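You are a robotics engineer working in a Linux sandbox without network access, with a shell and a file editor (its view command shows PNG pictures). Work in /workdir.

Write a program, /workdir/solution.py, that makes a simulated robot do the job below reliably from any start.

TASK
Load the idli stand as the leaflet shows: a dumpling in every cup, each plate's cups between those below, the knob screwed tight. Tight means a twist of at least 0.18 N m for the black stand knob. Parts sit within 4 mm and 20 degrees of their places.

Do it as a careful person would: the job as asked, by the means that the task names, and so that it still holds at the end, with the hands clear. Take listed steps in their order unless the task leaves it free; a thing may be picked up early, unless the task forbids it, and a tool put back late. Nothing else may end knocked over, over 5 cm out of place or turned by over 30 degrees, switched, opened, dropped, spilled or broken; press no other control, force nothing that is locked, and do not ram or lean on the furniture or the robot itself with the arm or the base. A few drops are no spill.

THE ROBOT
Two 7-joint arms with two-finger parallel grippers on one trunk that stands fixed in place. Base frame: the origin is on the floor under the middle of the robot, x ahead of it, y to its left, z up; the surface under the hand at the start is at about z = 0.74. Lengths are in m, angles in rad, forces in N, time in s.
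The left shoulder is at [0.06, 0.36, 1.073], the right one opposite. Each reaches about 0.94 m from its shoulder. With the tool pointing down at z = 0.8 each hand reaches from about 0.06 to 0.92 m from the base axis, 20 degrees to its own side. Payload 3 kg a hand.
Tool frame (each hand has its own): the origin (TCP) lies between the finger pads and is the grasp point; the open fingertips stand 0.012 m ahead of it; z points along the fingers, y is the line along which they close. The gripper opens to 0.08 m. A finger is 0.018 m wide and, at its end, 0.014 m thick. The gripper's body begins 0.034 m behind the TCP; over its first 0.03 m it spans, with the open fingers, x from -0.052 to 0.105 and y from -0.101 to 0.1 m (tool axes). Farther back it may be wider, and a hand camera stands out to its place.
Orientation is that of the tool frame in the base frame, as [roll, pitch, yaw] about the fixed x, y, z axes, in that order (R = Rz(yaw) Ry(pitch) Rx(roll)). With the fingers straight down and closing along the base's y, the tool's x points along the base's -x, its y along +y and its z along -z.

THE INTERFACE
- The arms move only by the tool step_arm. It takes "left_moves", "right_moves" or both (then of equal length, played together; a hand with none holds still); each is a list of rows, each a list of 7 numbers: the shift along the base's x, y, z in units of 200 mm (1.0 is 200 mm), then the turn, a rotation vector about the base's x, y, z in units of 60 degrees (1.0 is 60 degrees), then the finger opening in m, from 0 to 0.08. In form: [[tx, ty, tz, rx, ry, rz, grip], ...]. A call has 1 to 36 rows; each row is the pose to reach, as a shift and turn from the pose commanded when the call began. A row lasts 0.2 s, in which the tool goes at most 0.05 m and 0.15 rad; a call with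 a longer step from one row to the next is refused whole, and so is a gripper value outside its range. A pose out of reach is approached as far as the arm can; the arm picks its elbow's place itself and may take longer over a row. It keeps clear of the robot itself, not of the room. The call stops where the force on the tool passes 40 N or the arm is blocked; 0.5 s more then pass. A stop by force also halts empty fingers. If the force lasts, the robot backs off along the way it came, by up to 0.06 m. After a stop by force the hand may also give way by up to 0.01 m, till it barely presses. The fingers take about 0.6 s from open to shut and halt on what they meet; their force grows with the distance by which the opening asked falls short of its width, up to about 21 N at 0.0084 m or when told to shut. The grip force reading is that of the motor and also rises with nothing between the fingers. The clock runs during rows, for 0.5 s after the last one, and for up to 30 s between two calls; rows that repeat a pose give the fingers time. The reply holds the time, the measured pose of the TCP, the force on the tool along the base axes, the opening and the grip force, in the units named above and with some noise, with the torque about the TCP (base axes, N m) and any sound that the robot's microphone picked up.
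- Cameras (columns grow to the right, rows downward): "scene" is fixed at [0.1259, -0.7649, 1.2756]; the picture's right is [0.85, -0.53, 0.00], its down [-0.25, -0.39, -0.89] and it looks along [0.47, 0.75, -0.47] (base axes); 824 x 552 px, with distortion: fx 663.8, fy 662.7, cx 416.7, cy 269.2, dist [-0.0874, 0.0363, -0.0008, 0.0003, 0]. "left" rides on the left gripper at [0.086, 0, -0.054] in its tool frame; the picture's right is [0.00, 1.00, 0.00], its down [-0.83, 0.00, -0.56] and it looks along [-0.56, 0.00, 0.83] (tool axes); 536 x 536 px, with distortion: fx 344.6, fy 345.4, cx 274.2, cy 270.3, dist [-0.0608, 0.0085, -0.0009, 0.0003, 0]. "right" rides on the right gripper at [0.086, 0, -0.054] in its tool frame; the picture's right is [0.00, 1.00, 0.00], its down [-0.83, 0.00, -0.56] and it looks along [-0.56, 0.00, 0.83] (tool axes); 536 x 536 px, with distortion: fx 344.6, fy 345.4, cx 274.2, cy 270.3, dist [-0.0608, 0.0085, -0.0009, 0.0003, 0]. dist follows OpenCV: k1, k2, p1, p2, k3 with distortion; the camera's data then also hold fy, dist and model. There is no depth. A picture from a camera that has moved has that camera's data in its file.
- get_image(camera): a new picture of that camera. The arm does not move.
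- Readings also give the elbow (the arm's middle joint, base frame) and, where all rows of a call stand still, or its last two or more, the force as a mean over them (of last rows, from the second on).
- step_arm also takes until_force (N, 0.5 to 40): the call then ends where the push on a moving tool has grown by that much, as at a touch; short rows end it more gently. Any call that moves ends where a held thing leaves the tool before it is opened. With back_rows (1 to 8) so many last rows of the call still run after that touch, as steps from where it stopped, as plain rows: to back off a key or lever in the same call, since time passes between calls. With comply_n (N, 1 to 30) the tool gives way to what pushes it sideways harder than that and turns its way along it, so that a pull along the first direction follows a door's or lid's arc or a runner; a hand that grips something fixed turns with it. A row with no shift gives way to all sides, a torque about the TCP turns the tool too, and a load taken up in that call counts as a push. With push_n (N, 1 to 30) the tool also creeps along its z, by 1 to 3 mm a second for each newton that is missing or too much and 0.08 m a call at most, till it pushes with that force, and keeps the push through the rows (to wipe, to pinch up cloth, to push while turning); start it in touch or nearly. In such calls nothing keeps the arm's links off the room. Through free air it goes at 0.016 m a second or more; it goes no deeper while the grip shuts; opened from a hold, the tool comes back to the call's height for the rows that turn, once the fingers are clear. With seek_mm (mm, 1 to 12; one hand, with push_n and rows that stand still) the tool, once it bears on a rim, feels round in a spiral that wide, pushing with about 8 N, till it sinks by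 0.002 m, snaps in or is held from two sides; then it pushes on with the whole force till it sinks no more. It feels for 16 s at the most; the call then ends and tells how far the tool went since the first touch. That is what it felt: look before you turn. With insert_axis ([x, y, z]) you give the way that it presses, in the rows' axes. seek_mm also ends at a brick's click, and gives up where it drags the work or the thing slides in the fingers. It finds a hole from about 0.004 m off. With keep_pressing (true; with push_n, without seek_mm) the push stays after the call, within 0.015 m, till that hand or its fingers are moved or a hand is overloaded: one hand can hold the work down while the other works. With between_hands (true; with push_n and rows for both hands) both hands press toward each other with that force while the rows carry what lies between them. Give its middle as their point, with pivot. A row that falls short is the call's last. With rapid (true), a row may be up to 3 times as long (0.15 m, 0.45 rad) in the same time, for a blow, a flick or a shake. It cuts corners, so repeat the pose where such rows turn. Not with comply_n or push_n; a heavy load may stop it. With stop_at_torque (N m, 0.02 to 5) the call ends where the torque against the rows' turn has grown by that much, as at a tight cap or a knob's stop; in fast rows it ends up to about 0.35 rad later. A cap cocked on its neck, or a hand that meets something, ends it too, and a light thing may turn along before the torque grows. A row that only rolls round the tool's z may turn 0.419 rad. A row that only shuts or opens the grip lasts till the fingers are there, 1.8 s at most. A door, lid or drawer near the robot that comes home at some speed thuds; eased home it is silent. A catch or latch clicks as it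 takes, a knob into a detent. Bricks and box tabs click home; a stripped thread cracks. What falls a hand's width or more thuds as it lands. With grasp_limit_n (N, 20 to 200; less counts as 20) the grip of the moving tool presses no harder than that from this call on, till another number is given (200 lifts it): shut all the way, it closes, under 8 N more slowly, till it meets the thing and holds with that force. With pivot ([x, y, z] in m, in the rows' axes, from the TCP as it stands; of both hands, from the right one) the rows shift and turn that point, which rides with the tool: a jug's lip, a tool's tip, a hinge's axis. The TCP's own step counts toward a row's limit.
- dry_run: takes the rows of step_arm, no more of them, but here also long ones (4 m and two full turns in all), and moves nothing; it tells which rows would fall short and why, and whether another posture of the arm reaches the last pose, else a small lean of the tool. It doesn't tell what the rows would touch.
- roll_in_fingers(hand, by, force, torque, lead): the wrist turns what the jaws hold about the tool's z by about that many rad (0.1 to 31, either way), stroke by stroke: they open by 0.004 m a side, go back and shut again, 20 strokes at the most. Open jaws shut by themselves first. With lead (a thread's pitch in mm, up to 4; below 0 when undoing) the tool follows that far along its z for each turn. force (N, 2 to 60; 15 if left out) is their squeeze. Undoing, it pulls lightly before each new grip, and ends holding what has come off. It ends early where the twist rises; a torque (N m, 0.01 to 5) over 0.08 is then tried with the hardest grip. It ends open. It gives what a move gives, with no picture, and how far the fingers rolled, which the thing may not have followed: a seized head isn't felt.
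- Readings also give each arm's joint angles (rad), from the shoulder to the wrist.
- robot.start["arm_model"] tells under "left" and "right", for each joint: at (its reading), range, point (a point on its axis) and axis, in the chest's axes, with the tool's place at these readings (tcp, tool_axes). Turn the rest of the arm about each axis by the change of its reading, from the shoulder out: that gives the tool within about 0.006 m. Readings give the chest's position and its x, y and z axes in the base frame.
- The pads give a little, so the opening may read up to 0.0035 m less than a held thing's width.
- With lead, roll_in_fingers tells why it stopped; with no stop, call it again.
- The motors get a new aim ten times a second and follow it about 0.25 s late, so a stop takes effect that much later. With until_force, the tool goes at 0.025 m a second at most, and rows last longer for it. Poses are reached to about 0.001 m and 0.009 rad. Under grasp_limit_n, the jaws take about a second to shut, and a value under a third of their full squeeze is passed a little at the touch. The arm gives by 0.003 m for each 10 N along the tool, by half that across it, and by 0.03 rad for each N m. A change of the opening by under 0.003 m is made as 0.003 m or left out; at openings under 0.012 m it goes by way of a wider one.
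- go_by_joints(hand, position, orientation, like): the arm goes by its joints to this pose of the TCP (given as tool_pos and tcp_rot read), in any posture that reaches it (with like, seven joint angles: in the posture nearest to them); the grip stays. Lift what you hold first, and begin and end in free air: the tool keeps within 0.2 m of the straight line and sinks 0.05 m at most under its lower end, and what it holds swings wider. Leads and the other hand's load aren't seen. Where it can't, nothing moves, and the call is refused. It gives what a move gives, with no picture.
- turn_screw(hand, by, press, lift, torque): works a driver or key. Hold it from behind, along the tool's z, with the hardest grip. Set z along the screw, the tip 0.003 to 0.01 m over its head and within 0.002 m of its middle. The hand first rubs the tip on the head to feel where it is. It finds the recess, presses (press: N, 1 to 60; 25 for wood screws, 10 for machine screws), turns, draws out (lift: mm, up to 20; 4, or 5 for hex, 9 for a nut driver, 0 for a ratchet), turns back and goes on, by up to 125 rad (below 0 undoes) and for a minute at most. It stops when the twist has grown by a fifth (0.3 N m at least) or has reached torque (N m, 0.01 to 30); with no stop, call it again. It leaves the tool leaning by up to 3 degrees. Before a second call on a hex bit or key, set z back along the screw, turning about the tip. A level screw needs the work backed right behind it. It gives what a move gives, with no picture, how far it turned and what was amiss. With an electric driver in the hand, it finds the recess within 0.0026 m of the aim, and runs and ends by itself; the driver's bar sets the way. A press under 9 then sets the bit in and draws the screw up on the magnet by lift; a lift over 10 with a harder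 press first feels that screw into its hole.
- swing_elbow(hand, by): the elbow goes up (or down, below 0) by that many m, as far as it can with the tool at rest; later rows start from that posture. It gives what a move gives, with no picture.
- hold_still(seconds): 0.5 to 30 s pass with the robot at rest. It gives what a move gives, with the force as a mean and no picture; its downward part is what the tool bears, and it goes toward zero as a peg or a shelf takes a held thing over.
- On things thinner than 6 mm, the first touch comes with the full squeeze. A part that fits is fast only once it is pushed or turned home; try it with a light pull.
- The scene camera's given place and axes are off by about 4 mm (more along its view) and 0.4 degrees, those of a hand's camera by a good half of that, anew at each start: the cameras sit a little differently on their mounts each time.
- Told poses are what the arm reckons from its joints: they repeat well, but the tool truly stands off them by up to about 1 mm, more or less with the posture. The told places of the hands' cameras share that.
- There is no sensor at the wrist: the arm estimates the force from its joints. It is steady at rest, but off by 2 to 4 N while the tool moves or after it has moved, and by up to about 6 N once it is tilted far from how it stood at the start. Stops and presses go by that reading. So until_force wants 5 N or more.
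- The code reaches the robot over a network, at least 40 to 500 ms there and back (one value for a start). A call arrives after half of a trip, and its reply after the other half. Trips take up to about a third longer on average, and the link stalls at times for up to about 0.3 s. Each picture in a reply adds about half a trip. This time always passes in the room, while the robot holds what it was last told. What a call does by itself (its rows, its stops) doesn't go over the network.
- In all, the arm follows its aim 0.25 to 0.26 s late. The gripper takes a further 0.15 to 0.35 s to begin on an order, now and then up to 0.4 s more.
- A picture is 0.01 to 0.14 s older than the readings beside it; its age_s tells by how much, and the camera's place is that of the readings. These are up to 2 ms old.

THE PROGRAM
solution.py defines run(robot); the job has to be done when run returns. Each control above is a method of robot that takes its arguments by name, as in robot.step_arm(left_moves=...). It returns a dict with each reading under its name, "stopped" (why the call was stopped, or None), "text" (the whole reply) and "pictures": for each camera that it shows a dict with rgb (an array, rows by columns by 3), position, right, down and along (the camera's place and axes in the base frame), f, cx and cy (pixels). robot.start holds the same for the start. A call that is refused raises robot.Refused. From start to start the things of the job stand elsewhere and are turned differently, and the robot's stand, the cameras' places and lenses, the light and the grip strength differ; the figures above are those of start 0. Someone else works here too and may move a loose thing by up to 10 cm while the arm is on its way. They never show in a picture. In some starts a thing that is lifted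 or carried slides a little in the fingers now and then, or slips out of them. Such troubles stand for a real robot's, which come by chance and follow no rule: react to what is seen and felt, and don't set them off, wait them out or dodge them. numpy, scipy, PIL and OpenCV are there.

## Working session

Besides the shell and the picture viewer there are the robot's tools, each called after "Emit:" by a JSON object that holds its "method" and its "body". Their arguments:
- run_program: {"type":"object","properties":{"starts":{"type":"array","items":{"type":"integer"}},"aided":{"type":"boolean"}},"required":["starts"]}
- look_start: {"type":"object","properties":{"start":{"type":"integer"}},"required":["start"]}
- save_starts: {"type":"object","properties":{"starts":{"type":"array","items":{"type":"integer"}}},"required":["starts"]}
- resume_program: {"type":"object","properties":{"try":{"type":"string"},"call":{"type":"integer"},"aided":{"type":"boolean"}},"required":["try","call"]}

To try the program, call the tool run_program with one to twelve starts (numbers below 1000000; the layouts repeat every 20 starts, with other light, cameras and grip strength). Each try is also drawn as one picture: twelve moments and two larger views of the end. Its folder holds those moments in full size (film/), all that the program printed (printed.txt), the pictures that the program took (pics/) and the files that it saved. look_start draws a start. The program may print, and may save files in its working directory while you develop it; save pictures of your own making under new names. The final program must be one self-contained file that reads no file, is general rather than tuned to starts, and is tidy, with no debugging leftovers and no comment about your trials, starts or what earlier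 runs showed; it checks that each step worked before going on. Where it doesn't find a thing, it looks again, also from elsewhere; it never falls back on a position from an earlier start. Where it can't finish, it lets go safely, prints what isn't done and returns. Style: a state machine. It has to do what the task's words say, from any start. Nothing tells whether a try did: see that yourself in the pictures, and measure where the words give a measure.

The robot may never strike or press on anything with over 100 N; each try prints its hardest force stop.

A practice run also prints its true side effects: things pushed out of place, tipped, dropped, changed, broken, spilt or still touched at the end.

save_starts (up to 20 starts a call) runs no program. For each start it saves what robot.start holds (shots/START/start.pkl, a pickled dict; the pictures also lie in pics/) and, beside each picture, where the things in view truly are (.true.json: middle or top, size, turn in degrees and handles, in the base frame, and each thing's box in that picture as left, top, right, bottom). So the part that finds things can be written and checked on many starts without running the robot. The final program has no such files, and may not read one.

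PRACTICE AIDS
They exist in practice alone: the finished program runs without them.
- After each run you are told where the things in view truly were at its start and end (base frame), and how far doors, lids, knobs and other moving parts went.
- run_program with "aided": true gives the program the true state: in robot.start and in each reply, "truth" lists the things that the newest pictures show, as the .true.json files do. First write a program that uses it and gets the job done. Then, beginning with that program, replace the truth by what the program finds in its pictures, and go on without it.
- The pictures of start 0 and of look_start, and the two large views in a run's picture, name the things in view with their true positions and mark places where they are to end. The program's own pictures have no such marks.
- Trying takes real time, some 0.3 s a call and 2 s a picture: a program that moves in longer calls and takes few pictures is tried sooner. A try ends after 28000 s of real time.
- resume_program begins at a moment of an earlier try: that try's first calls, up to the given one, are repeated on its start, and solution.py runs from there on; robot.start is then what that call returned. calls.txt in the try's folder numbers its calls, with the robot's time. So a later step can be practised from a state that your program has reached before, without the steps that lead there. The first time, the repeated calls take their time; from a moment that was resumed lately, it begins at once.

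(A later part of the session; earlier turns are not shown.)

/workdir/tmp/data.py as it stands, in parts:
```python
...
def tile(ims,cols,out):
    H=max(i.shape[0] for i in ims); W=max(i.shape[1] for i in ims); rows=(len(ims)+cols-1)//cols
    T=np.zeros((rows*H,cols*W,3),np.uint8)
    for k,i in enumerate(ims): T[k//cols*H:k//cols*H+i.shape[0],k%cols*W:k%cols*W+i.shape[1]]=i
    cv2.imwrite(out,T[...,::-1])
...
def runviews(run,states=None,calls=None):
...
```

Emit:
{"method": "run_program", "body": {"starts": [0,1,2,3,4,5,6,7,22,26,45,47], "aided": true}}

```text
start 0: the program ran to its end; ended at 1812 s after 472 calls; force stops 1, the hardest at 40 N; side effects: none; picture: runs/058_start0/film.png
truly, at the start (base frame, m): idli stand middle [0.54, 0.061, 0.826], turned -84.0 degrees; idli plate middle [0.47, 0.426, 0.756], turned -90.0 degrees; rice dumpling middle [0.522, 0.299, 0.761], turned -90.0 degrees; rice dumpling middle [0.597, 0.299, 0.761], turned -40.0 degrees; rice dumpling middle [0.672, 0.299, 0.761], turned 10.0 degrees; steel spacer middle [0.432, 0.297, 0.754], turned -90.0 degrees; idli plate middle [0.47, -0.286, 0.756], turned -75.0 degrees; rice dumpling middle [0.522, -0.159, 0.761], turned -70.0 degrees; rice dumpling middle [0.597, -0.159, 0.761], turned -20.0 degrees; rice dumpling middle [0.672, -0.159, 0.761], turned 30.0 degrees; steel spacer middle [0.432, -0.157, 0.754], turned -90.0 degrees; idli plate middle [0.644, 0.426, 0.756], turned -60.0 degrees; rice dumpling middle [0.522, 0.229, 0.761], turned -50.0 degrees; rice dumpling middle [0.597, 0.229, 0.761], turned 0.0 degrees; rice dumpling middle [0.672, 0.229, 0.761], turned 50.0 degrees; steel spacer middle [0.437, 0.146, 0.75], turned 112.0 degrees
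truly, at the end (base frame, m): idli stand middle [0.54, 0.061, 0.826], turned -84.0 degrees; idli plate middle [0.472, 0.428, 0.756], turned -90.0 degrees; rice dumpling middle [0.525, 0.303, 0.761], turned -90.0 degrees; rice dumpling middle [0.6, 0.303, 0.761], turned -40.0 degrees; rice dumpling middle [0.675, 0.302, 0.761], turned 10.0 degrees; steel spacer middle [0.434, 0.301, 0.754], turned -90.0 degrees; idli plate middle [0.47, -0.286, 0.756], turned -75.0 degrees; rice dumpling middle [0.522, -0.159, 0.761], turned -70.0 degrees; rice dumpling middle [0.597, -0.159, 0.761], turned -20.0 degrees; rice dumpling middle [0.672, -0.159, 0.761], turned 30.0 degrees; steel spacer middle [0.432, -0.157, 0.754], turned -90.0 degrees; idli plate middle [0.646, 0.428, 0.756], turned -60.0 degrees; rice dumpling middle [0.525, 0.233, 0.761], turned -50.0 degrees; rice dumpling middle [0.6, 0.233, 0.761], turned 0.0 degrees; rice dumpling middle [0.675, 0.233, 0.761], turned 50.0 degrees; steel spacer middle [0.448, 0.209, 0.752], turned 175.0 degrees
grip: the fingers met something on the way down to the toppled spacer
grip: the fingers met something on the way down to the toppled spacer
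grip: the fingers met something on the way down to the toppled spacer
grip: the fingers met something on the way down to the toppled spacer
grip: the fingers met something on the way down to the toppled spacer
grip: the fingers met something on the way down to the toppled spacer
grip: the fingers met something on the way down to the toppled spacer
grip: the fingers met something on the way down to the toppled spacer
grip: the fingers met something on the way down to the toppled spacer
approach: the right arm stopped: the pose was not reached
Not done: the stand holds 0 of 4 plates, 0 of 12 dumplings and 0 of 3 spacers; the knob is not tight.

start 1: the program ran to its end; ended at 513 s after 196 calls; force stops 0; side effects: none; picture: runs/058_start1/film.png
truly, at the start (base frame, m): idli stand middle [0.596, 0.13, 0.826], turned -105.0 degrees; idli plate middle [0.477, 0.471, 0.756], turned -90.0 degrees; rice dumpling middle [0.529, 0.344, 0.761], turned -90.0 degrees; rice dumpling middle [0.604, 0.344, 0.761], turned -40.0 degrees; rice dumpling middle [0.679, 0.344, 0.761], turned 10.0 degrees; steel spacer middle [0.439, 0.342, 0.754], turned -90.0 degrees; idli plate middle [0.47, -0.24, 0.756], turned -73.0 degrees; rice dumpling middle [0.518, -0.112, 0.761], turned -68.0 degrees; rice dumpling middle [0.593, -0.11, 0.761], turned -18.0 degrees; rice dumpling middle [0.668, -0.108, 0.761], turned 32.0 degrees; steel spacer middle [0.428, -0.112, 0.754], turned -88.0 degrees; idli plate middle [0.651, 0.471, 0.756], turned -60.0 degrees; rice dumpling middle [0.529, 0.274, 0.761], turned -50.0 degrees; rice dumpling middle [0.604, 0.274, 0.761], turned 0.0 degrees; rice dumpling middle [0.679, 0.274, 0.761], turned 50.0 degrees; steel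 spacer middle [0.484, 0.068, 0.75], turned -144.0 degrees
truly, at the end (base frame, m): idli stand middle [0.596, 0.13, 0.826], turned -105.0 degrees; idli plate middle [0.477, 0.471, 0.756], turned -90.0 degrees; rice dumpling middle [0.529, 0.344, 0.761], turned -90.0 degrees; rice dumpling middle [0.604, 0.344, 0.761], turned -40.0 degrees; rice dumpling middle [0.679, 0.344, 0.761], turned 10.0 degrees; steel spacer middle [0.439, 0.342, 0.754], turned -90.0 degrees; idli plate middle [0.47, -0.24, 0.756], turned -73.0 degrees; rice dumpling middle [0.518, -0.112, 0.761], turned -68.0 degrees; rice dumpling middle [0.593, -0.11, 0.761], turned -18.0 degrees; rice dumpling middle [0.668, -0.108, 0.761], turned 32.0 degrees; steel spacer middle [0.428, -0.112, 0.754], turned -88.0 degrees; idli plate middle [0.651, 0.471, 0.756], turned -60.0 degrees; rice dumpling middle [0.529, 0.274, 0.761], turned -50.0 degrees; rice dumpling middle [0.604, 0.274, 0.761], turned 0.0 degrees; rice dumpling middle [0.679, 0.274, 0.761], turned 50.0 degrees; steel spacer middle [0.414, 0.287, 0.752], turned -131.0 degrees
grip: the left arm stopped: stopped in row 7 (left hand): the held thing left the tool; the commanded pose is now the measured one
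Not done: the stand holds 0 of 4 plates, 0 of 12 dumplings and 0 of 3 spacers; the knob is not tight.

start 2: the program ran to its end; ended at 2553 s after 541 calls; force stops 0; side effects: none; picture: runs/058_start2/film.png
truly, at the start (base frame, m): idli stand middle [0.514, 0.046, 0.826], turned -91.0 degrees; idli plate middle [0.421, 0.425, 0.756], turned -89.0 degrees; rice dumpling middle [0.474, 0.299, 0.761], turned -89.0 degrees; rice dumpling middle [0.549, 0.3, 0.761], turned -39.0 degrees; rice dumpling middle [0.624, 0.301, 0.761], turned 11.0 degrees; steel spacer middle [0.385, 0.295, 0.754], turned -89.0 degrees; idli plate middle [0.422, -0.294, 0.756], turned -73.0 degrees; rice dumpling middle [0.47, -0.166, 0.761], turned -68.0 degrees; rice dumpling middle [0.545, -0.163, 0.761], turned -18.0 degrees; rice dumpling middle [0.62, -0.161, 0.761], turned 32.0 degrees; steel spacer middle [0.38, -0.166, 0.754], turned -88.0 degrees; idli plate middle [0.595, 0.428, 0.756], turned -59.0 degrees; rice dumpling middle [0.486, 0.212, 0.761], turned 123.0 degrees; rice dumpling middle [0.551, 0.23, 0.761], turned 1.0 degrees; rice dumpling middle [0.621, 0.218, 0.761], turned 36.0 degrees; steel spacer middle [0.41, 0.054, 0.75], turned 136.0 degrees
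truly, at the end (base frame, m): idli stand middle [0.514, 0.046, 0.826], turned -91.0 degrees; idli plate middle [0.421, 0.425, 0.756], turned -89.0 degrees; rice dumpling middle [0.474, 0.299, 0.761], turned -89.0 degrees; rice dumpling middle [0.549, 0.3, 0.761], turned -39.0 degrees; rice dumpling middle [0.624, 0.301, 0.761], turned 11.0 degrees; steel spacer middle [0.383, 0.295, 0.754], turned -108.0 degrees; idli plate middle [0.422, -0.294, 0.756], turned -73.0 degrees; rice dumpling middle [0.47, -0.166, 0.761], turned -68.0 degrees; rice dumpling middle [0.545, -0.163, 0.761], turned -18.0 degrees; rice dumpling middle [0.62, -0.161, 0.761], turned 32.0 degrees; steel spacer middle [0.29, -0.066, 0.748], turned 47.0 degrees; idli plate middle [0.595, 0.428, 0.756], turned -59.0 degrees; rice dumpling middle [0.486, 0.212, 0.761], turned 123.0 degrees; rice dumpling middle [0.551, 0.23, 0.761], turned 1.0 degrees; rice dumpling middle [0.621, 0.218, 0.761], turned 36.0 degrees; steel spacer middle [0.309, -0.1, 0.748], turned 130.0 degrees
approach: the toppled spacer is not where it was
approach: the toppled spacer is not where it was
stand_up: there is no room to tip the spacer
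stand_up: there is no room to tip the spacer
stand_up: there is no room to tip the spacer
approach: None
approach: the toppled spacer is not where it was
approach: None
approach: the toppled spacer is not where it was
approach: None
approach: the toppled spacer is not where it was
approach: None
approach: the toppled spacer is not where it was
approach: None
approach: the toppled spacer is not where it was
approach: None
approach: None
approach: None
approach: None
approach: None
approach: None
Not done: the stand holds 0 of 4 plates, 0 of 12 dumplings and 0 of 3 spacers; the knob is not tight.

start 3: the program ran to its end; ended at 569 s after 200 calls; force stops 0; side effects: none; picture: runs/058_start3/film.png
truly, at the start (base frame, m): idli stand middle [0.538, 0.02, 0.826], turned -100.0 degrees; idli plate middle [0.402, 0.369, 0.756], turned -89.0 degrees; rice dumpling middle [0.455, 0.243, 0.761], turned -89.0 degrees; rice dumpling middle [0.53, 0.244, 0.761], turned -39.0 degrees; rice dumpling middle [0.605, 0.244, 0.761], turned 11.0 degrees; steel spacer middle [0.365, 0.24, 0.754], turned -89.0 degrees; idli plate middle [0.42, -0.328, 0.756], turned -79.0 degrees; rice dumpling middle [0.481, -0.205, 0.761], turned -74.0 degrees; rice dumpling middle [0.556, -0.211, 0.761], turned -24.0 degrees; rice dumpling middle [0.63, -0.216, 0.761], turned 26.0 degrees; steel spacer middle [0.391, -0.197, 0.754], turned -94.0 degrees; idli plate middle [0.576, 0.371, 0.756], turned -59.0 degrees; rice dumpling middle [0.456, 0.173, 0.761], turned -49.0 degrees; rice dumpling middle [0.531, 0.174, 0.761], turned 1.0 degrees; rice dumpling middle [0.606, 0.174, 0.761], turned 51.0 degrees; steel spacer middle [0.441, 0.033, 0.75], turned 165.0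 degrees
truly, at the end (base frame, m): idli stand middle [0.616, -0.018, 0.826], turned -104.0 degrees; idli plate middle [0.403, 0.369, 0.756], turned -89.0 degrees; rice dumpling middle [0.456, 0.243, 0.761], turned -89.0 degrees; rice dumpling middle [0.531, 0.244, 0.761], turned -39.0 degrees; rice dumpling middle [0.606, 0.245, 0.761], turned 11.0 degrees; steel spacer middle [0.385, 0.168, 0.752], turned 160.0 degrees; idli plate middle [0.42, -0.328, 0.756], turned -79.0 degrees; rice dumpling middle [0.481, -0.205, 0.761], turned -74.0 degrees; rice dumpling middle [0.556, -0.211, 0.761], turned -24.0 degrees; rice dumpling middle [0.63, -0.216, 0.761], turned 26.0 degrees; steel spacer middle [0.333, -0.237, 0.76], turned -9.0 degrees; idli plate middle [0.577, 0.371, 0.756], turned -59.0 degrees; rice dumpling middle [0.457, 0.173, 0.761], turned -49.0 degrees; rice dumpling middle [0.532, 0.174, 0.761], turned 1.0 degrees; rice dumpling middle [0.607, 0.175, 0.761], turned 51.0 degrees; steel spacer middle [0.293, 0.162, 0.75], turned -80.0 degrees
stand_up: there is no room to tip the spacer
stand_up: there is no room to tip the spacer
stand_up: there is no room to tip the spacer
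Not done: the stand holds 0 of 4 plates, 0 of 12 dumplings and 0 of 3 spacers; the knob is not tight.

start 4: the program ran to its end; ended at 472 s after 145 calls; force stops 0; side effects: none; picture: runs/058_start4/film.png
truly, at the start (base frame, m): idli stand middle [0.485, 0.162, 0.826], turned -93.0 degrees; idli plate middle [0.37, 0.526, 0.756], turned -90.0 degrees; rice dumpling middle [0.422, 0.399, 0.761], turned -90.0 degrees; rice dumpling middle [0.497, 0.399, 0.761], turned -40.0 degrees; rice dumpling middle [0.572, 0.399, 0.761], turned 10.0 degrees; steel spacer middle [0.332, 0.397, 0.754], turned -90.0 degrees; idli plate middle [0.368, -0.18, 0.756], turned -73.0 degrees; rice dumpling middle [0.417, -0.052, 0.761], turned -68.0 degrees; rice dumpling middle [0.492, -0.05, 0.761], turned -18.0 degrees; rice dumpling middle [0.567, -0.048, 0.761], turned 32.0 degrees; steel spacer middle [0.327, -0.052, 0.754], turned -88.0 degrees; idli plate middle [0.544, 0.526, 0.756], turned -60.0 degrees; rice dumpling middle [0.422, 0.329, 0.761], turned -50.0 degrees; rice dumpling middle [0.497, 0.329, 0.761], turned 0.0 degrees; rice dumpling middle [0.572, 0.329, 0.761], turned 50.0 degrees; steel spacer middle [0.383, 0.256, 0.75], turned 165.0 degrees
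truly, at the end (base frame, m): idli stand middle [0.485, 0.162, 0.826], turned -93.0 degrees; idli plate middle [0.37, 0.526, 0.756], turned -90.0 degrees; rice dumpling middle [0.422, 0.399, 0.761], turned -90.0 degrees; rice dumpling middle [0.497, 0.399, 0.761], turned -40.0 degrees; rice dumpling middle [0.572, 0.399, 0.761], turned 10.0 degrees; steel spacer middle [0.333, 0.315, 0.752], turned 174.0 degrees; idli plate middle [0.368, -0.18, 0.756], turned -73.0 degrees; rice dumpling middle [0.417, -0.052, 0.761], turned -68.0 degrees; rice dumpling middle [0.492, -0.05, 0.761], turned -18.0 degrees; rice dumpling middle [0.567, -0.048, 0.761], turned 32.0 degrees; steel spacer middle [0.326, -0.052, 0.754], turned -89.0 degrees; idli plate middle [0.544, 0.526, 0.756], turned -60.0 degrees; rice dumpling middle [0.422, 0.329, 0.761], turned -50.0 degrees; rice dumpling middle [0.497, 0.329, 0.761], turned 0.0 degrees; rice dumpling middle [0.572, 0.329, 0.761], turned 50.0 degrees; steel spacer middle [0.387, 0.217, 0.748], turned -116.0 degrees
grip: the left arm stopped: stopped in row 6 (left hand): the held thing left the tool; the commanded pose is now the measured one
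stand_up: there is no room to tip the spacer
stand_up: there is no room to tip the spacer
stand_up: there is no room to tip the spacer
Not done: the stand holds 0 of 4 plates, 0 of 12 dumplings and 0 of 3 spacers; the knob is not tight.

start 5: the program ran to its end; ended at 3429 s after 861 calls; force stops 0; side effects: none; picture: runs/058_start5/film.png
truly, at the start (base frame, m): idli stand middle [0.487, 0.059, 0.826], turned -94.0 degrees; idli plate middle [0.37, 0.426, 0.756], turned -90.0 degrees; rice dumpling middle [0.422, 0.299, 0.761], turned -90.0 degrees; rice dumpling middle [0.497, 0.299, 0.761], turned -40.0 degrees; rice dumpling middle [0.572, 0.299, 0.761], turned 10.0 degrees; steel spacer middle [0.332, 0.297, 0.754], turned -90.0 degrees; idli plate middle [0.382, -0.289, 0.756], turned -74.0 degrees; rice dumpling middle [0.433, -0.161, 0.761], turned -69.0 degrees; rice dumpling middle [0.508, -0.161, 0.761], turned -19.0 degrees; rice dumpling middle [0.583, -0.16, 0.761], turned 31.0 degrees; steel spacer middle [0.343, -0.16, 0.754], turned -89.0 degrees; idli plate middle [0.544, 0.426, 0.756], turned -60.0 degrees; rice dumpling middle [0.404, 0.218, 0.761], turned -48.0 degrees; rice dumpling middle [0.495, 0.21, 0.761], turned -25.0 degrees; rice dumpling middle [0.572, 0.229, 0.761], turned 50.0 degrees; steel spacer middle [0.371, 0.081, 0.75], turned 46.0 degrees
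truly, at the end (base frame, m): idli stand middle [0.487, 0.059, 0.826], turned -94.0 degrees; idli plate middle [0.366, 0.428, 0.756], turned -91.0 degrees; rice dumpling middle [0.417, 0.3, 0.761], turned -91.0 degrees; rice dumpling middle [0.492, 0.299, 0.761], turned -41.0 degrees; rice dumpling middle [0.567, 0.298, 0.761], turned 9.0 degrees; steel spacer middle [0.327, 0.3, 0.754], turned -91.0 degrees; idli plate middle [0.382, -0.289, 0.756], turned -74.0 degrees; rice dumpling middle [0.433, -0.161, 0.761], turned -69.0 degrees; rice dumpling middle [0.508, -0.161, 0.761], turned -19.0 degrees; rice dumpling middle [0.583, -0.16, 0.761], turned 31.0 degrees; steel spacer middle [0.343, -0.16, 0.754], turned -89.0 degrees; idli plate middle [0.54, 0.425, 0.756], turned -61.0 degrees; rice dumpling middle [0.397, 0.22, 0.761], turned -49.0 degrees; rice dumpling middle [0.489, 0.21, 0.761], turned -26.0 degrees; rice dumpling middle [0.567, 0.228, 0.761], turned 49.0 degrees; steel spacer middle [0.293, 0.224, 0.752], turned 135.0 degrees
Not done: the stand holds 0 of 4 plates, 0 of 12 dumplings and 0 of 3 spacers; the knob is not tight.

start 6: the program ran to its end; ended at 557 s after 175 calls; force stops 0; side effects: idli spacer on the floor; picture: runs/058_start6/film.png
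truly, at the start (base frame, m): idli stand middle [0.553, -0.052, 0.826], turned -96.0 degrees; idli plate middle [0.45, 0.328, 0.756], turned -88.0 degrees; rice dumpling middle [0.506, 0.202, 0.761], turned -88.0 degrees; rice dumpling middle [0.581, 0.205, 0.761], turned -38.0 degrees; rice dumpling middle [0.656, 0.207, 0.761], turned 12.0 degrees; steel spacer middle [0.416, 0.198, 0.754], turned -88.0 degrees; idli plate middle [0.477, -0.381, 0.756], turned -77.0 degrees; rice dumpling middle [0.533, -0.256, 0.761], turned -72.0 degrees; rice dumpling middle [0.608, -0.258, 0.761], turned -22.0 degrees; rice dumpling middle [0.683, -0.261, 0.761], turned 28.0 degrees; steel spacer middle [0.443, -0.251, 0.754], turned -92.0 degrees; idli plate middle [0.624, 0.333, 0.756], turned -58.0 degrees; rice dumpling middle [0.525, 0.126, 0.761], turned -27.0 degrees; rice dumpling middle [0.583, 0.135, 0.761], turned 2.0 degrees; rice dumpling middle [0.658, 0.137, 0.761], turned 52.0 degrees; steel spacer middle [0.443, 0.166, 0.754], turned -97.0 degrees
truly, at the end (base frame, m): idli stand middle [0.553, -0.052, 0.826], turned -96.0 degrees; idli plate middle [0.45, 0.328, 0.756], turned -88.0 degrees; rice dumpling middle [0.506, 0.202, 0.761], turned -88.0 degrees; rice dumpling middle [0.581, 0.205, 0.761], turned -38.0 degrees; rice dumpling middle [0.656, 0.207, 0.761], turned 12.0 degrees; steel spacer middle [0.457, 0.154, 0.752], turned 144.0 degrees; idli plate middle [0.477, -0.381, 0.756], turned -77.0 degrees; rice dumpling middle [0.533, -0.256, 0.761], turned -72.0 degrees; rice dumpling middle [0.608, -0.258, 0.761], turned -22.0 degrees; rice dumpling middle [0.683, -0.261, 0.761], turned 28.0 degrees; steel spacer middle [0.246, -0.414, 0.008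], turned 118.0 degrees; idli plate middle [0.624, 0.333, 0.756], turned -58.0 degrees; rice dumpling middle [0.526, 0.126, 0.761], turned -27.0 degrees; rice dumpling middle [0.583, 0.135, 0.761], turned 2.0 degrees; rice dumpling middle [0.658, 0.137, 0.761], turned 52.0 degrees; steel spacer middle [0.338, 0.138, 0.748], turned 164.0 degrees
approach: the toppled spacer is not where it was
Not done: the stand holds 0 of 4 plates, 0 of 12 dumplings and 0 of 3 spacers; the knob is not tight.

start 7: the program ran to its end; ended at 1208 s after 342 calls; force stops 0; side effects: none; picture: runs/058_start7/film.png
truly, at the start (base frame, m): idli stand middle [0.492, 0.068, 0.826], turned -100.0 degrees; idli plate middle [0.434, 0.435, 0.756], turned -92.0 degrees; rice dumpling middle [0.482, 0.306, 0.761], turned -92.0 degrees; rice dumpling middle [0.557, 0.304, 0.761], turned -42.0 degrees; rice dumpling middle [0.632, 0.302, 0.761], turned 8.0 degrees; steel spacer middle [0.392, 0.307, 0.754], turned -92.0 degrees; idli plate middle [0.423, -0.302, 0.756], turned -69.0 degrees; rice dumpling middle [0.461, -0.17, 0.761], turned -64.0 degrees; rice dumpling middle [0.536, -0.162, 0.761], turned -14.0 degrees; rice dumpling middle [0.61, -0.155, 0.761], turned 36.0 degrees; steel spacer middle [0.371, -0.178, 0.754], turned -84.0 degrees; idli plate middle [0.608, 0.43, 0.756], turned -62.0 degrees; rice dumpling middle [0.48, 0.236, 0.761], turned -52.0 degrees; rice dumpling middle [0.555, 0.234, 0.761], turned -2.0 degrees; rice dumpling middle [0.63, 0.232, 0.761], turned 48.0 degrees; steel spacer middle [0.623, 0.145, 0.75], turned -19.0 degrees
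truly, at the end (base frame, m): idli stand middle [0.492, 0.068, 0.826], turned -100.0 degrees; idli plate middle [0.437, 0.438, 0.756], turned -92.0 degrees; rice dumpling middle [0.483, 0.308, 0.761], turned -92.0 degrees; rice dumpling middle [0.558, 0.306, 0.761], turned -42.0 degrees; rice dumpling middle [0.634, 0.304, 0.761], turned 8.0 degrees; steel spacer middle [0.388, 0.243, 0.752], turned -36.0 degrees; idli plate middle [0.423, -0.302, 0.756], turned -69.0 degrees; rice dumpling middle [0.461, -0.17, 0.761], turned -64.0 degrees; rice dumpling middle [0.536, -0.162, 0.761], turned -14.0 degrees; rice dumpling middle [0.61, -0.155, 0.761], turned 36.0 degrees; steel spacer middle [0.371, -0.178, 0.754], turned -84.0 degrees; idli plate middle [0.61, 0.432, 0.756], turned -62.0 degrees; rice dumpling middle [0.482, 0.238, 0.761], turned -52.0 degrees; rice dumpling middle [0.556, 0.236, 0.761], turned -2.0 degrees; rice dumpling middle [0.632, 0.234, 0.761], turned 48.0 degrees; steel spacer middle [0.623, 0.145, 0.75], turned -19.0 degrees
grip: the fingers met something on the way down to the toppled spacer
grip: the fingers met something on the way down to the toppled spacer
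grip: the fingers met something on the way down to the toppled spacer
approach: the right arm stopped: the pose was not reached
Not done: the stand holds 0 of 4 plates, 0 of 12 dumplings and 0 of 3 spacers; the knob is not tight.

start 22: the program ran to its end; ended at 1316 s after 344 calls; force stops 0; side effects: none; picture: runs/058_start22/film.png
truly, at the start (base frame, m): idli stand middle [0.514, 0.046, 0.826], turned -90.0 degrees; idli plate middle [0.42, 0.425, 0.756], turned -89.0 degrees; rice dumpling middle [0.474, 0.299, 0.761], turned -89.0 degrees; rice dumpling middle [0.549, 0.3, 0.761], turned -39.0 degrees; rice dumpling middle [0.624, 0.301, 0.761], turned 11.0 degrees; steel spacer middle [0.384, 0.296, 0.754], turned -89.0 degrees; idli plate middle [0.422, -0.294, 0.756], turned -73.0 degrees; rice dumpling middle [0.47, -0.165, 0.761], turned -68.0 degrees; rice dumpling middle [0.545, -0.163, 0.761], turned -18.0 degrees; rice dumpling middle [0.62, -0.161, 0.761], turned 32.0 degrees; steel spacer middle [0.38, -0.166, 0.754], turned -88.0 degrees; idli plate middle [0.594, 0.428, 0.756], turned -59.0 degrees; rice dumpling middle [0.486, 0.212, 0.761], turned 123.0 degrees; rice dumpling middle [0.55, 0.23, 0.761], turned 1.0 degrees; rice dumpling middle [0.621, 0.218, 0.761], turned 36.0 degrees; steel spacer middle [0.41, 0.055, 0.75], turned 136.0 degrees
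truly, at the end (base frame, m): idli stand middle [0.514, 0.046, 0.826], turned -90.0 degrees; idli plate middle [0.423, 0.429, 0.756], turned -89.0 degrees; rice dumpling middle [0.477, 0.303, 0.761], turned -90.0 degrees; rice dumpling middle [0.552, 0.303, 0.761], turned -40.0 degrees; rice dumpling middle [0.628, 0.305, 0.761], turned 10.0 degrees; steel spacer middle [0.388, 0.299, 0.754], turned -90.0 degrees; idli plate middle [0.424, -0.295, 0.756], turned -73.0 degrees; rice dumpling middle [0.472, -0.167, 0.761], turned -68.0 degrees; rice dumpling middle [0.548, -0.164, 0.761], turned -18.0 degrees; rice dumpling middle [0.623, -0.162, 0.761], turned 32.0 degrees; steel spacer middle [0.375, -0.185, 0.752], turned -40.0 degrees; idli plate middle [0.598, 0.431, 0.756], turned -59.0 degrees; rice dumpling middle [0.488, 0.216, 0.761], turned 123.0 degrees; rice dumpling middle [0.554, 0.235, 0.761], turned 0.0 degrees; rice dumpling middle [0.624, 0.222, 0.761], turned 35.0 degrees; steel spacer middle [0.299, 0.246, 0.748], turned 124.0 degrees
grip: the fingers met something on the way down to the toppled spacer
stand_up: there is no room to tip the spacer
stand_up: there is no room to tip the spacer
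stand_up: there is no room to tip the spacer
stand_up: there is no room to tip the spacer
stand_up: there is no room to tip the spacer
stand_up: there is no room to tip the spacer
approach: None
approach: None
approach: None
grip: the fingers met something on the way down to the toppled spacer
approach: None
Not done: the stand holds 0 of 4 plates, 0 of 12 dumplings and 0 of 3 spacers; the knob is not tight.

start 26: the program ran to its end; ended at 2454 s after 517 calls; force stops 0; side effects: idli spacer on the floor; idli spacer on the floor; idli spacer on the floor; picture: runs/058_start26/film.png
truly, at the start (base frame, m): idli stand middle [0.553, -0.052, 0.826], turned -96.0 degrees; idli plate middle [0.45, 0.328, 0.756], turned -88.0 degrees; rice dumpling middle [0.506, 0.202, 0.761], turned -88.0 degrees; rice dumpling middle [0.581, 0.205, 0.761], turned -38.0 degrees; rice dumpling middle [0.656, 0.207, 0.761], turned 12.0 degrees; steel spacer middle [0.416, 0.198, 0.754], turned -88.0 degrees; idli plate middle [0.477, -0.381, 0.756], turned -77.0 degrees; rice dumpling middle [0.533, -0.256, 0.761], turned -72.0 degrees; rice dumpling middle [0.608, -0.258, 0.761], turned -22.0 degrees; rice dumpling middle [0.683, -0.261, 0.761], turned 28.0 degrees; steel spacer middle [0.443, -0.251, 0.754], turned -92.0 degrees; idli plate middle [0.624, 0.333, 0.756], turned -58.0 degrees; rice dumpling middle [0.525, 0.126, 0.761], turned -27.0 degrees; rice dumpling middle [0.583, 0.135, 0.761], turned 2.0 degrees; rice dumpling middle [0.658, 0.137, 0.761], turned 52.0 degrees; steel spacer middle [0.443, 0.166, 0.754], turned -97.0 degrees
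truly, at the end (base frame, m): idli stand middle [0.553, -0.052, 0.826], turned -96.0 degrees; idli plate middle [0.45, 0.328, 0.756], turned -88.0 degrees; rice dumpling middle [0.506, 0.202, 0.761], turned -88.0 degrees; rice dumpling middle [0.581, 0.205, 0.761], turned -38.0 degrees; idli plate middle [0.477, -0.381, 0.756], turned -77.0 degrees; rice dumpling middle [0.533, -0.256, 0.761], turned -72.0 degrees; rice dumpling middle [0.608, -0.258, 0.761], turned -22.0 degrees; rice dumpling middle [0.683, -0.261, 0.761], turned 28.0 degrees; idli plate middle [0.624, 0.333, 0.756], turned -58.0 degrees; rice dumpling middle [0.525, 0.126, 0.761], turned -27.0 degrees; rice dumpling middle [0.583, 0.135, 0.761], turned 2.0 degrees; rice dumpling middle [0.658, 0.137, 0.761], turned 52.0 degrees; idli plate middle [0.651, -0.387, 0.756], turned -47.0 degrees; rice dumpling middle [0.535, -0.186, 0.761], turned -32.0 degrees; rice dumpling middle [0.61, -0.188, 0.761], turned 18.0 degrees; rice dumpling middle [0.685, -0.191, 0.761], turned 68.0 degrees
approach: no spacer is seen where it can be gripped
approach: no spacer is seen where it can be gripped
approach: no spacer is seen where it can be gripped
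approach: no spacer is seen where it can be gripped
approach: no spacer is seen where it can be gripped
approach: no spacer is seen where it can be gripped
approach: no spacer is seen where it can be gripped
approach: no spacer is seen where it can be gripped
approach: no spacer is seen where it can be gripped
approach: no spacer is seen where it can be gripped
approach: no spacer is seen where it can be gripped
approach: no spacer is seen where it can be gripped
approach: no spacer is seen where it can be gripped
approach: no spacer is seen where it can be gripped
approach: no spacer is seen where it can be gripped
approach: no spacer is seen where it can be gripped
approach: no spacer is seen where it can be gripped
approach: no spacer is seen where it can be gripped
approach: no spacer is seen where it can be gripped
approach: no spacer is seen where it can be gripped
approach: no spacer is seen where it can be gripped
Not done: the stand holds 0 of 4 plates, 0 of 12 dumplings and 0 of 3 spacers; the knob is not tight.

start 45: the program ran to its end; ended at 2842 s after 656 calls; force stops 0; side effects: none; picture: runs/058_start45/film.png
truly, at the start (base frame, m): idli stand middle [0.487, 0.059, 0.826], turned -94.0 degrees; idli plate middle [0.37, 0.426, 0.756], turned -90.0 degrees; rice dumpling middle [0.422, 0.299, 0.761], turned -90.0 degrees; rice dumpling middle [0.497, 0.299, 0.761], turned -40.0 degrees; rice dumpling middle [0.572, 0.299, 0.761], turned 10.0 degrees; steel spacer middle [0.332, 0.297, 0.754], turned -90.0 degrees; idli plate middle [0.382, -0.289, 0.756], turned -74.0 degrees; rice dumpling middle [0.433, -0.161, 0.761], turned -69.0 degrees; rice dumpling middle [0.508, -0.161, 0.761], turned -19.0 degrees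; rice dumpling middle [0.583, -0.16, 0.761], turned 31.0 degrees; steel spacer middle [0.343, -0.16, 0.754], turned -89.0 degrees; idli plate middle [0.544, 0.426, 0.756], turned -60.0 degrees; rice dumpling middle [0.404, 0.218, 0.761], turned -48.0 degrees; rice dumpling middle [0.495, 0.21, 0.761], turned -25.0 degrees; rice dumpling middle [0.572, 0.229, 0.761], turned 50.0 degrees; steel spacer middle [0.371, 0.081, 0.75], turned 46.0 degrees
truly, at the end (base frame, m): idli stand middle [0.487, 0.059, 0.826], turned -94.0 degrees; idli plate middle [0.37, 0.426, 0.756], turned -90.0 degrees; rice dumpling middle [0.422, 0.299, 0.761], turned -90.0 degrees; rice dumpling middle [0.497, 0.299, 0.761], turned -40.0 degrees; rice dumpling middle [0.572, 0.299, 0.761], turned 10.0 degrees; steel spacer middle [0.332, 0.297, 0.754], turned -90.0 degrees; idli plate middle [0.379, -0.289, 0.756], turned -74.0 degrees; rice dumpling middle [0.43, -0.161, 0.761], turned -69.0 degrees; rice dumpling middle [0.505, -0.16, 0.761], turned -19.0 degrees; rice dumpling middle [0.58, -0.16, 0.761], turned 31.0 degrees; steel spacer middle [0.307, -0.158, 0.752], turned 50.0 degrees; idli plate middle [0.544, 0.426, 0.756], turned -60.0 degrees; rice dumpling middle [0.404, 0.218, 0.761], turned -48.0 degrees; rice dumpling middle [0.495, 0.21, 0.761], turned -25.0 degrees; rice dumpling middle [0.572, 0.229, 0.761], turned 50.0 degrees; steel spacer middle [0.29, 0.244, 0.756], turned -116.0 degrees
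approach: the spacer is not where it was
grip: the fingers met something on the way down to the toppled spacer
grip: the fingers met something on the way down to the toppled spacer
grip: the fingers met something on the way down to the toppled spacer
grip: the fingers met something on the way down to the toppled spacer
grip: the fingers met something on the way down to the toppled spacer
grip: the fingers met something on the way down to the toppled spacer
approach: the toppled spacer is not where it was
grip: the fingers met something on the way down to the toppled spacer
grip: the fingers met something on the way down to the toppled spacer
grip: the fingers met something on the way down to the toppled spacer
grip: the fingers met something on the way down to the toppled spacer
grip: the fingers met something on the way down to the toppled spacer
grip: the fingers met something on the way down to the toppled spacer
grip: the fingers met something on the way down to the toppled spacer
grip: the fingers met something on the way down to the toppled spacer
grip: the fingers met something on the way down to the toppled spacer
grip: the fingers met something on the way down to the toppled spacer
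grip: the fingers met something on the way down to the toppled spacer
grip: the fingers met something on the way down to the toppled spacer
grip: the fingers met something on the way down to the toppled spacer
Not done: the stand holds 0 of 4 plates, 0 of 12 dumplings and 0 of 3 spacers; the knob is not tight.

start 47: the program ran to its end; ended at 2329 s after 584 calls; force stops 0; side effects: none; picture: runs/058_start47/film.png
truly, at the start (base frame, m): idli stand middle [0.492, 0.068, 0.826], turned -100.0 degrees; idli plate middle [0.434, 0.435, 0.756], turned -92.0 degrees; rice dumpling middle [0.482, 0.306, 0.761], turned -92.0 degrees; rice dumpling middle [0.557, 0.304, 0.761], turned -42.0 degrees; rice dumpling middle [0.632, 0.302, 0.761], turned 8.0 degrees; steel spacer middle [0.392, 0.307, 0.754], turned -92.0 degrees; idli plate middle [0.423, -0.302, 0.756], turned -69.0 degrees; rice dumpling middle [0.461, -0.17, 0.761], turned -64.0 degrees; rice dumpling middle [0.536, -0.162, 0.761], turned -14.0 degrees; rice dumpling middle [0.61, -0.155, 0.761], turned 36.0 degrees; steel spacer middle [0.371, -0.178, 0.754], turned -84.0 degrees; idli plate middle [0.608, 0.43, 0.756], turned -62.0 degrees; rice dumpling middle [0.48, 0.236, 0.761], turned -52.0 degrees; rice dumpling middle [0.555, 0.234, 0.761], turned -2.0 degrees; rice dumpling middle [0.63, 0.232, 0.761], turned 48.0 degrees; steel spacer middle [0.623, 0.145, 0.75], turned -19.0 degrees
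truly, at the end (base frame, m): idli stand middle [0.428, 0.107, 0.826], turned -102.0 degrees; idli plate middle [0.437, 0.438, 0.756], turned -91.0 degrees; rice dumpling middle [0.486, 0.31, 0.761], turned -91.0 degrees; rice dumpling middle [0.561, 0.308, 0.761], turned -42.0 degrees; rice dumpling middle [0.635, 0.306, 0.761], turned 8.0 degrees; steel spacer middle [0.395, 0.31, 0.754], turned -92.0 degrees; idli plate middle [0.423, -0.302, 0.756], turned -69.0 degrees; rice dumpling middle [0.461, -0.17, 0.761], turned -64.0 degrees; rice dumpling middle [0.536, -0.162, 0.761], turned -14.0 degrees; rice dumpling middle [0.61, -0.155, 0.761], turned 36.0 degrees; steel spacer middle [0.371, -0.178, 0.754], turned -84.0 degrees; idli plate middle [0.612, 0.433, 0.756], turned -62.0 degrees; rice dumpling middle [0.483, 0.24, 0.761], turned -52.0 degrees; rice dumpling middle [0.557, 0.238, 0.761], turned -2.0 degrees; rice dumpling middle [0.632, 0.235, 0.761], turned 48.0 degrees; steel spacer middle [0.288, 0.275, 0.748], turned 65.0 degrees
grip: the fingers met something on the way down to the toppled spacer
grip: the fingers met something on the way down to the toppled spacer
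grip: the fingers met something on the way down to the toppled spacer
approach: the right arm stopped: the pose was not reached
grip: the fingers met something on the way down to the toppled spacer
stand_up: the right arm stopped: stopped in row 17 (right hand): the arm was blocked (hand on something outside); the commanded pose is now the measured one
stand_up: the right arm stopped: stopped in row 7 (right hand): the arm was blocked (hand on something outside); the commanded pose is now the measured one
stand_up: the right arm stopped: stopped in row 7 (right hand): the arm was blocked (hand on something outside); the commanded pose is now the measured one
grip: the fingers met something on the way down to the toppled spacer
stand_up: there is no room to tip the spacer
stand_up: there is no room to tip the spacer
stand_up: there is no room to tip the spacer
approach: None
approach: None
approach: None
approach: None
approach: None
approach: None
approach: None
approach: None
approach: None
Not done: the stand holds 0 of 4 plates, 0 of 12 dumplings and 0 of 3 spacers; the knob is not tight.
```

```bash
cd /workdir && for s in 0 47; do echo == $s; grep -v " q \| load \| inspect \| survey {" runs/058_start$s/log.txt | cut -c1-190 | sed 's/step_arm stopped in//; s/the commanded pose is now the measured one//' | head -48; done; grep -h -A12 "TROUBLE Trace" runs/058_start2/log.txt | head -16 | cut -c1-160
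```

```text
== 0
  13 calib left [-1.13 0.883 -0.117 1.12 -1.15 -0.362] 0.744 True
  27 calib right [1.78 -0.258 -2.73 -0.503 0.655 1.09] 0.7437 True
  50 approach spacer left [0.436 0.147 0.74 0] [0 0] [-105 38] -105 [0.868 -1.04 0 0 0 0]
  54 grip spacer 0.0171 0 21.8 [437 146 764]
  54 down spacer 0.0171 0 21.8 0 [0.29 -0.011 -0.202]
  57 label 0
  59 label 0
  61 label 0
  61 standup [0.436 0.221 0.762] [-95 -25] 3.642
  63 down [0.59 -0.411 0.898] 2.2 0.0171
  68 truth [([0.432, 0.297, 0.754], 0), ([0.432, -0.157, 0.754], 0), ([0.434, 0.214, 0.752], 90)]
  71 approach toppled spacer left [0.434 0.214 0.744 1.51] [0 0] [-95 38] -95 [-0.0843 -0.339 0 2.05 0 0]
  75 grip toppled spacer 0.0162 0 21.6 [434 214 762]
  75 down toppled spacer 0.0162 0 21.6 -0.2 [0.44 0.498 -0.102]
  76 standup [0.409 0.213 0.762] [-80 -25] 2.8
  78 down [0.14 -0.902 0] -2 0.0162
  83 truth [([0.432, 0.297, 0.754], 0), ([0.432, -0.157, 0.754], 0), ([0.409, 0.211, 0.754], 180)]
  86 approach spacer left [0.408 0.211 0.744 0] [0 0] [35 38] 35 [1.28 -0.0342 0 0 0 0]
  90 grip spacer 0.0174 0 20.8 [410 211 768]
  90 down spacer 0.0174 0 20.8 -2.9 [0.438 -0.0484 -0.302]
  93 label 180
  93 standup [0.409 0.236 0.762] [-125 -25] 4.653
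  96   ! stand_up  row 4 (left hand): changed by as much as was asked;  [] [([-0.8, -2.1, -0.5], 0.0174, 21.2, 0.7627)]
  96 down [-0.0617 0.352 0.698] -0.5 0.0174
 101 truth [([0.432, 0.297, 0.754], 0), ([0.432, -0.157, 0.754], 0), ([0.403, 0.232, 0.752], 90)]
 104 approach toppled spacer left [0.403 0.232 0.744 0.994] [0 0] [-125 38] -125 [0.052 -0.395 0 -24.2 0 0]
 106   ! grip  row 5 (left hand): changed by as much as was asked;  [] [([2.6, -1.0, 1.2], 0.0316, 0.6, 0.7666)]
 107   ! grip  row 1 (left hand): changed by as much as was asked;  [] [([2.0, -1.1, 0.8], 0.0316, 0.3, 0.7667)]
 107 TROUBLE grip: the fingers met something on the way down to the toppled spacer
 130 approach toppled spacer right [0.402 0.233 0.744 1.01] [0 0] [150 0] 150 None
 133 approach toppled spacer right [0.411 0.225 0.744 0.925] [0 0] [230 38] 230 None
 136 approach toppled spacer right [0.402 0.232 0.744 0.873] [0 0] [230 38] 230 [0.547 -0.702 0 100 0 0]
 138   ! grip  row 5 (right hand): changed by as much as was asked;  [] [([0.3, -0.9, 1.7], 0.031, 0.1, 0.767)]
 139   ! grip  row 1 (right hand): changed by as much as was asked;  [] [([-0.6, -0.6, 1.6], 0.031, 0.0, 0.767)]
 139 TROUBLE grip: the fingers met something on the way down to the toppled spacer
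 151   ! survey go_by_joints None [] []
 164 approach toppled spacer left [0.403 0.231 0.744 1] [0 0] [-35 0] -35 [0.286 0.642 0 -27.4 0 0]
 166   ! grip  row 5 (left hand): passed its limit at 40 N (the readings are from after the stop);  [] [([2.3, -1.0, 1.0], 0.0313
 167   ! grip  row 1 (left hand): changed by as much as was asked;  [] [([1.2, 0.0, 0.9], 0.031, 0.1, 0.7645)]
 167 TROUBLE grip: the fingers met something on the way down to the toppled spacer
 190 approach toppled spacer right [0.401 0.232 0.744 1.01] [0 0] [150 0] 150 [2.29 -1.11 0 -88.9 0 0]
 192   ! grip  row 5 (right hand): changed by as much as was asked;  [] [([-0.6, 0.4, 0.6], 0.0313, 0.9, 0.7643)]
 193   ! grip  row 1 (right hand): changed by as much as was asked;  [] [([0.7, -0.4, 1.9], 0.0313, 0.1, 0.7645)]
 193 TROUBLE grip: the fingers met something on the way down to the toppled spacer
 216 approach toppled spacer left [0.402 0.232 0.744 1.02] [0 0] [-120 38] -120 [0.824 -1.03 0 -41.7 0 0]
 218   ! grip  row 5 (left hand): changed by as much as was asked;  [] [([1.3, -1.6, 1.1], 0.0313, 0.1, 0.7673)]
 219   ! grip  row 1 (left hand): changed by as much as was asked;  [] [([0.6, -1.8, -0.2], 0.0313, 0.0, 0.7673)]
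 219 TROUBLE grip: the fingers met something on the way down to the toppled spacer
== 47
  13 calib left [1.51 2.07 3 -2.58 -2.34 0.43] 0.7436 True
  27 calib right [3.26 -1.45 -2.71 -2.54 -0.317 -2.32] 0.7437 True
  50 approach spacer left [0.624 0.146 0.74 0] [0 0] [-100 38] -100 [0.506 -0.132 0 0 0 0]
  54 grip spacer 0.0167 0 39.9 [624 145 764]
  54 down spacer 0.0167 0 39.9 -1 [0.343 -0.251 0.169]
  57 label 0
  59 label 0
  61 label 0
  61 standup [0.424 0.271 0.762] [-110 -25] 9.37
  63   ! stand_up  row 4 (left hand): changed by as much as was asked;  [] [([-1.7, 1.5, 2.3], 0.0158, 39.8, 0.762)]
  63 down [0.643 -0.151 0.369] 2.3 0.0158
  68 truth [([0.392, 0.307, 0.754], 0), ([0.371, -0.178, 0.754], 0), ([0.42, 0.262, 0.752], 90)]
  71 approach toppled spacer left [0.421 0.262 0.744 1.24] [0 0] [-110 38] -110 [-0.458 -0.22 0 -15.9 0 0]
  75 grip toppled spacer 0.016 0 40 [421 262 761]
  75 down toppled spacer 0.016 0 40 -0.7 [0.0502 0.357 -0.531]
  76 standup [0.371 0.236 0.762] [-125 -25] 3.343
  78   ! stand_up  row 4 (left hand): changed by as much as was asked;  [] [([-0.3, 0.6, 1.5], 0.0158, 39.6, 0.763)]
  78 down [0.25 0.557 1.37] 1.5 0.0158
  83 truth [([0.392, 0.307, 0.754], 0), ([0.371, -0.178, 0.754], 0), ([0.37, 0.237, 0.754], 180)]
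  86 approach spacer left [0.37 0.237 0.744 0] [0 0] [-10 38] -10 [0.857 -0.64 0 0 0 0]
  90 grip spacer 0.017 0 40.3 [370 236 767]
  90 down spacer 0.017 0 40.3 0.9 [-0.729 -0.154 -0.831]
  93 label 180
  95 label 180
  97 label 180
  97 standup [0.371 0.237 0.762] [-125 -25] 3.416
  99   ! stand_up  row 4 (left hand): changed by as much as was asked;  [] [([-2.1, 1.1, 0.5], 0.017, 39.4, 0.7619)]
  99 down [0.271 -0.454 0.269] 0.5 0.017
 104 truth [([0.392, 0.307, 0.754], 0), ([0.371, -0.178, 0.754], 0), ([0.365, 0.234, 0.752], 90)]
 107 approach toppled spacer left [0.366 0.234 0.744 0.983] [0 0] [-125 38] -125 [0.581 0 0 -40.1 0 0]
 111 grip toppled spacer 0.016 0 40.4 [366 234 762]
 111 down toppled spacer 0.016 0 40.4 -1.3 [-0.207 0.791 0.169]
 112 standup [0.366 0.234 0.762] [-95 -25] 4.259
 114 down [-1.11 0.0908 0.769] 1.6 0.016
 119 truth [([0.391, 0.307, 0.754], 0), ([0.371, -0.178, 0.754], 0), ([0.363, 0.232, 0.754], 0)]
 122 approach spacer left [0.364 0.232 0.744 0] [0 0] [-35 38] -35 [0.233 -0.147 0 0 0 0]
 126 grip spacer 0.0168 0 39.5 [363 233 768]
 126 down spacer 0.0168 0 39.5 -0.5 [-0.712 0.388 -0.131]
 129 label 0
 131 label 0
 133 label 0
 133 standup [0.364 0.232 0.762] [-95 -25] 4.522
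 135 down [-1.11 0.788 0.269] 1.4 0.0168
 140 truth [([0.388, 0.307, 0.754], 0), ([0.371, -0.178, 0.754], 0), ([0.361, 0.225, 0.752], 90)]
 143 approach toppled spacer left [0.362 0.225 0.744 1.39] [0 0] [-100 38] -100 [0.137 0.0884 0 -8.73 0 0]
 145   ! grip  row 5 (left hand): changed by as much as was asked;  [] [([-0.3, 0.1, 0.8], 0.031, 0.1, 0.7672)]
 146   ! grip  row 1 (left hand): changed by as much as was asked;  [] [([-0.5, -1.4, 0.3], 0.031, 0.4, 0.7672)]
 146 TROUBLE grip: the fingers met something on the way down to the toppled spacer
TROUBLE Traceback (most recent call last):
  File "solution.py", line 1606, in g
    try: return f(self)
                ~^^^^^^
  File "solution.py", line 1253, in approach
    scene, self.load = self.scene, self.choose(self.wanted())
                                   ~~~~~~~~~~~^^^^^^^^^^^^^^^
  File "solution.py", line 1668, in choose
    return _choose(self,w)
  File "solution.py", line 1166, in choose
    for kind, pose in sorted(((kind, pose) for kind in kinds for pose in scene.loose[kind]), key=order):
                      ~~~~~~^^^^^^^^^^^^^^^^^^^^^^^^^^^^^^^^^^^^^^^^^^^^^^^^^^^^^^^^^^^^^^^^^^^^^^^^^^^
  File "solution.py", line 1166, in <genexpr>
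--
TROUBLE Traceback (most recent call last):
  File "solution.py", line 1606, in g
```

```bash
cd /workdir && for s in 26 6 2 3; do echo == $s; grep " standup\| truth\| down \[\|heard\|sound\|left the tool" runs/058_start$s/log.txt | cut -c1-150 | sed 's/step_arm stopped in//; s/the commanded pose is now the measured one//' | head -16; done; cd tmp; cat > t69.py <<'E'
from t40 import *
ims=[]
for run,calls in (('058_start0',[104,164]),('058_start47',[143])):
    for v in runviews(run,calls=calls): ims.append(v.picture['rgb'])
tile(ims,3,'o.png')
E
python t69.py
```

```text
== 26
  61 standup [0.318 0.117 0.761] [-110 -25] 1.9
  63 down [0.0497 -0.172 0.499] 2.5 0.0165
  64   ! stand_up step_arm None ['heard: thud, thud, thud'] [([0.2, 0.8, 2.9], 0.0264, 0.0, 0.7618)]
  68 truth [([0.416, 0.198, 0.754], 0), ([0.443, -0.251, 0.754], 0), ([0.511, 0.536, 0.01], 0)]
  81 standup [0.243 -0.0504 0.761] [140 -25] 1.512
  84 down [-0.295 -0.39 0.232] 0.7 0.0168
  85   ! stand_up step_arm None ['heard: thud'] [([0.8, 1.6, 0.9], 0.0267, 0.1, 0.7609)]
  86   ! stand_up step_arm None ['heard: thud'] [([0.7, 1.6, 0.9], 0.0267, 0.0, 0.7609)]
  89 truth [([0.416, 0.198, 0.754], 0), ([0.527, -0.328, 0.008], 90), ([0.511, 0.536, 0.01], 0)]
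 104 standup [0.316 0.123 0.761] [-125 -25] 1.61
 106 down [0.385 -0.0649 -0.101] 1.9 0.0159
 107   ! stand_up step_arm None ['heard: thud'] [([-0.1, 0.3, 2.1], 0.0261, 0.1, 0.7613)]
 111 truth [([0.417, 1.004, 0.008], 90), ([0.527, -0.328, 0.008], 90), ([0.511, 0.536, 0.01], 0)]
== 6
  61 standup [0.342 0.141 0.761] [-110 -25] 1.622
  64 down [-0.595 0.191 4.89] 1.4 0.0162
  69 truth [([0.416, 0.198, 0.754], 0), ([0.443, -0.251, 0.754], 0), ([0.338, 0.138, 0.748], 90)]
 105 standup [0.293 -0.176 0.762] [125 -25] 2.37
 108 down [0.128 0 -0.521] -0.3 0.0172
 109   ! stand_up step_arm None ['heard: thud, thud'] [([-0.3, -0.8, -0.3], 0.0272, 0.0, 0.7617)]
 110   ! stand_up step_arm None ['heard: thud'] [([-0.5, -0.8, -0.3], 0.0272, 0.0, 0.7617)]
 113 truth [([0.416, 0.198, 0.754], 0), ([0.246, -0.414, 0.008], 90), ([0.338, 0.138, 0.748], 90)]
 128 standup [0.415 0.122 0.761] [-95 -25] 3.278
 130 down [1.93 0.303 1.69] 0.7 0.0162
 135 truth [([0.416, 0.113, 0.752], 90), ([0.246, -0.414, 0.008], 90), ([0.338, 0.138, 0.748], 90)]
 144 standup [0.465 0.163 0.761] [-125 -25] 3.724
 146 down [-1.2 -0.0182 0.492] 0.4 0.0162
 151 truth [([0.463, 0.162, 0.754], 180), ([0.246, -0.414, 0.008], 90), ([0.338, 0.138, 0.748], 90)]
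 165 standup [0.462 0.161 0.761] [-125 -25] 2.79
 167 down [-1.4 -0.49 1.29] 0 0.0162
== 2
  61 standup [0.309 -0.0975 0.761] [-140 -25] 0.3133
  64 down [0.466 -0.231 5.94] -1.8 0.0159
  69 truth [([0.385, 0.295, 0.754], 0), ([0.38, -0.166, 0.754], 0), ([0.309, -0.1, 0.748], 90)]
  80 standup [0.305 -0.0917 0.762] [140 -25] 1.455
  84 down [-0.257 0.013 9.02] 1.3 0.017
  89 truth [([0.385, 0.295, 0.754], 0), ([0.29, -0.066, 0.748], 90), ([0.309, -0.1, 0.748], 90)]
== 3
  57 standup [0.315 0.184 0.763] [-110 -25] 4.178
  61 down [-0.168 0.0249 2.01] 1.6 0.016
  66 truth [([0.366, 0.239, 0.754], 0), ([0.391, -0.197, 0.754], 0), ([0.293, 0.162, 0.75], 0)]
  77 standup [0.34 -0.222 0.762] [95 -25] 6.395
  81 down [-0.461 -0.0309 7.14] 0 0.0171
  86 truth [([0.366, 0.239, 0.754], 0), ([0.359, -0.212, 0.752], 90), ([0.293, 0.162, 0.75], 0)]
  94 standup [0.331 -0.237 0.762] [-10 0] 1.177
  97 down [-0.328 0.0208 7.84] 1.7 0.0197
 102 truth [([0.366, 0.239, 0.754], 0), ([0.334, -0.237, 0.76], 90), ([0.293, 0.162, 0.75], 0)]
 154 standup [0.366 0.164 0.763] [-95 -25] 3.873
 156 down [0.517 -0.292 0.413] 2.6 0.0167
 161 truth [([0.364, 0.155, 0.752], 90), ([0.333, -0.237, 0.76], 90), ([0.293, 0.162, 0.75], 0)]
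 169 standup [0.364 0.154 0.763] [-110 -25] 3.751
 171 down [0.605 -0.49 0.313] 2.7 0.016
 176 truth [([0.364, 0.152, 0.754], 180), ([0.333, -0.237, 0.76], 90), ([0.293, 0.162, 0.75], 0)]
 190 standup [0.388 0.176 0.763] [-110 -25] 5.597
```

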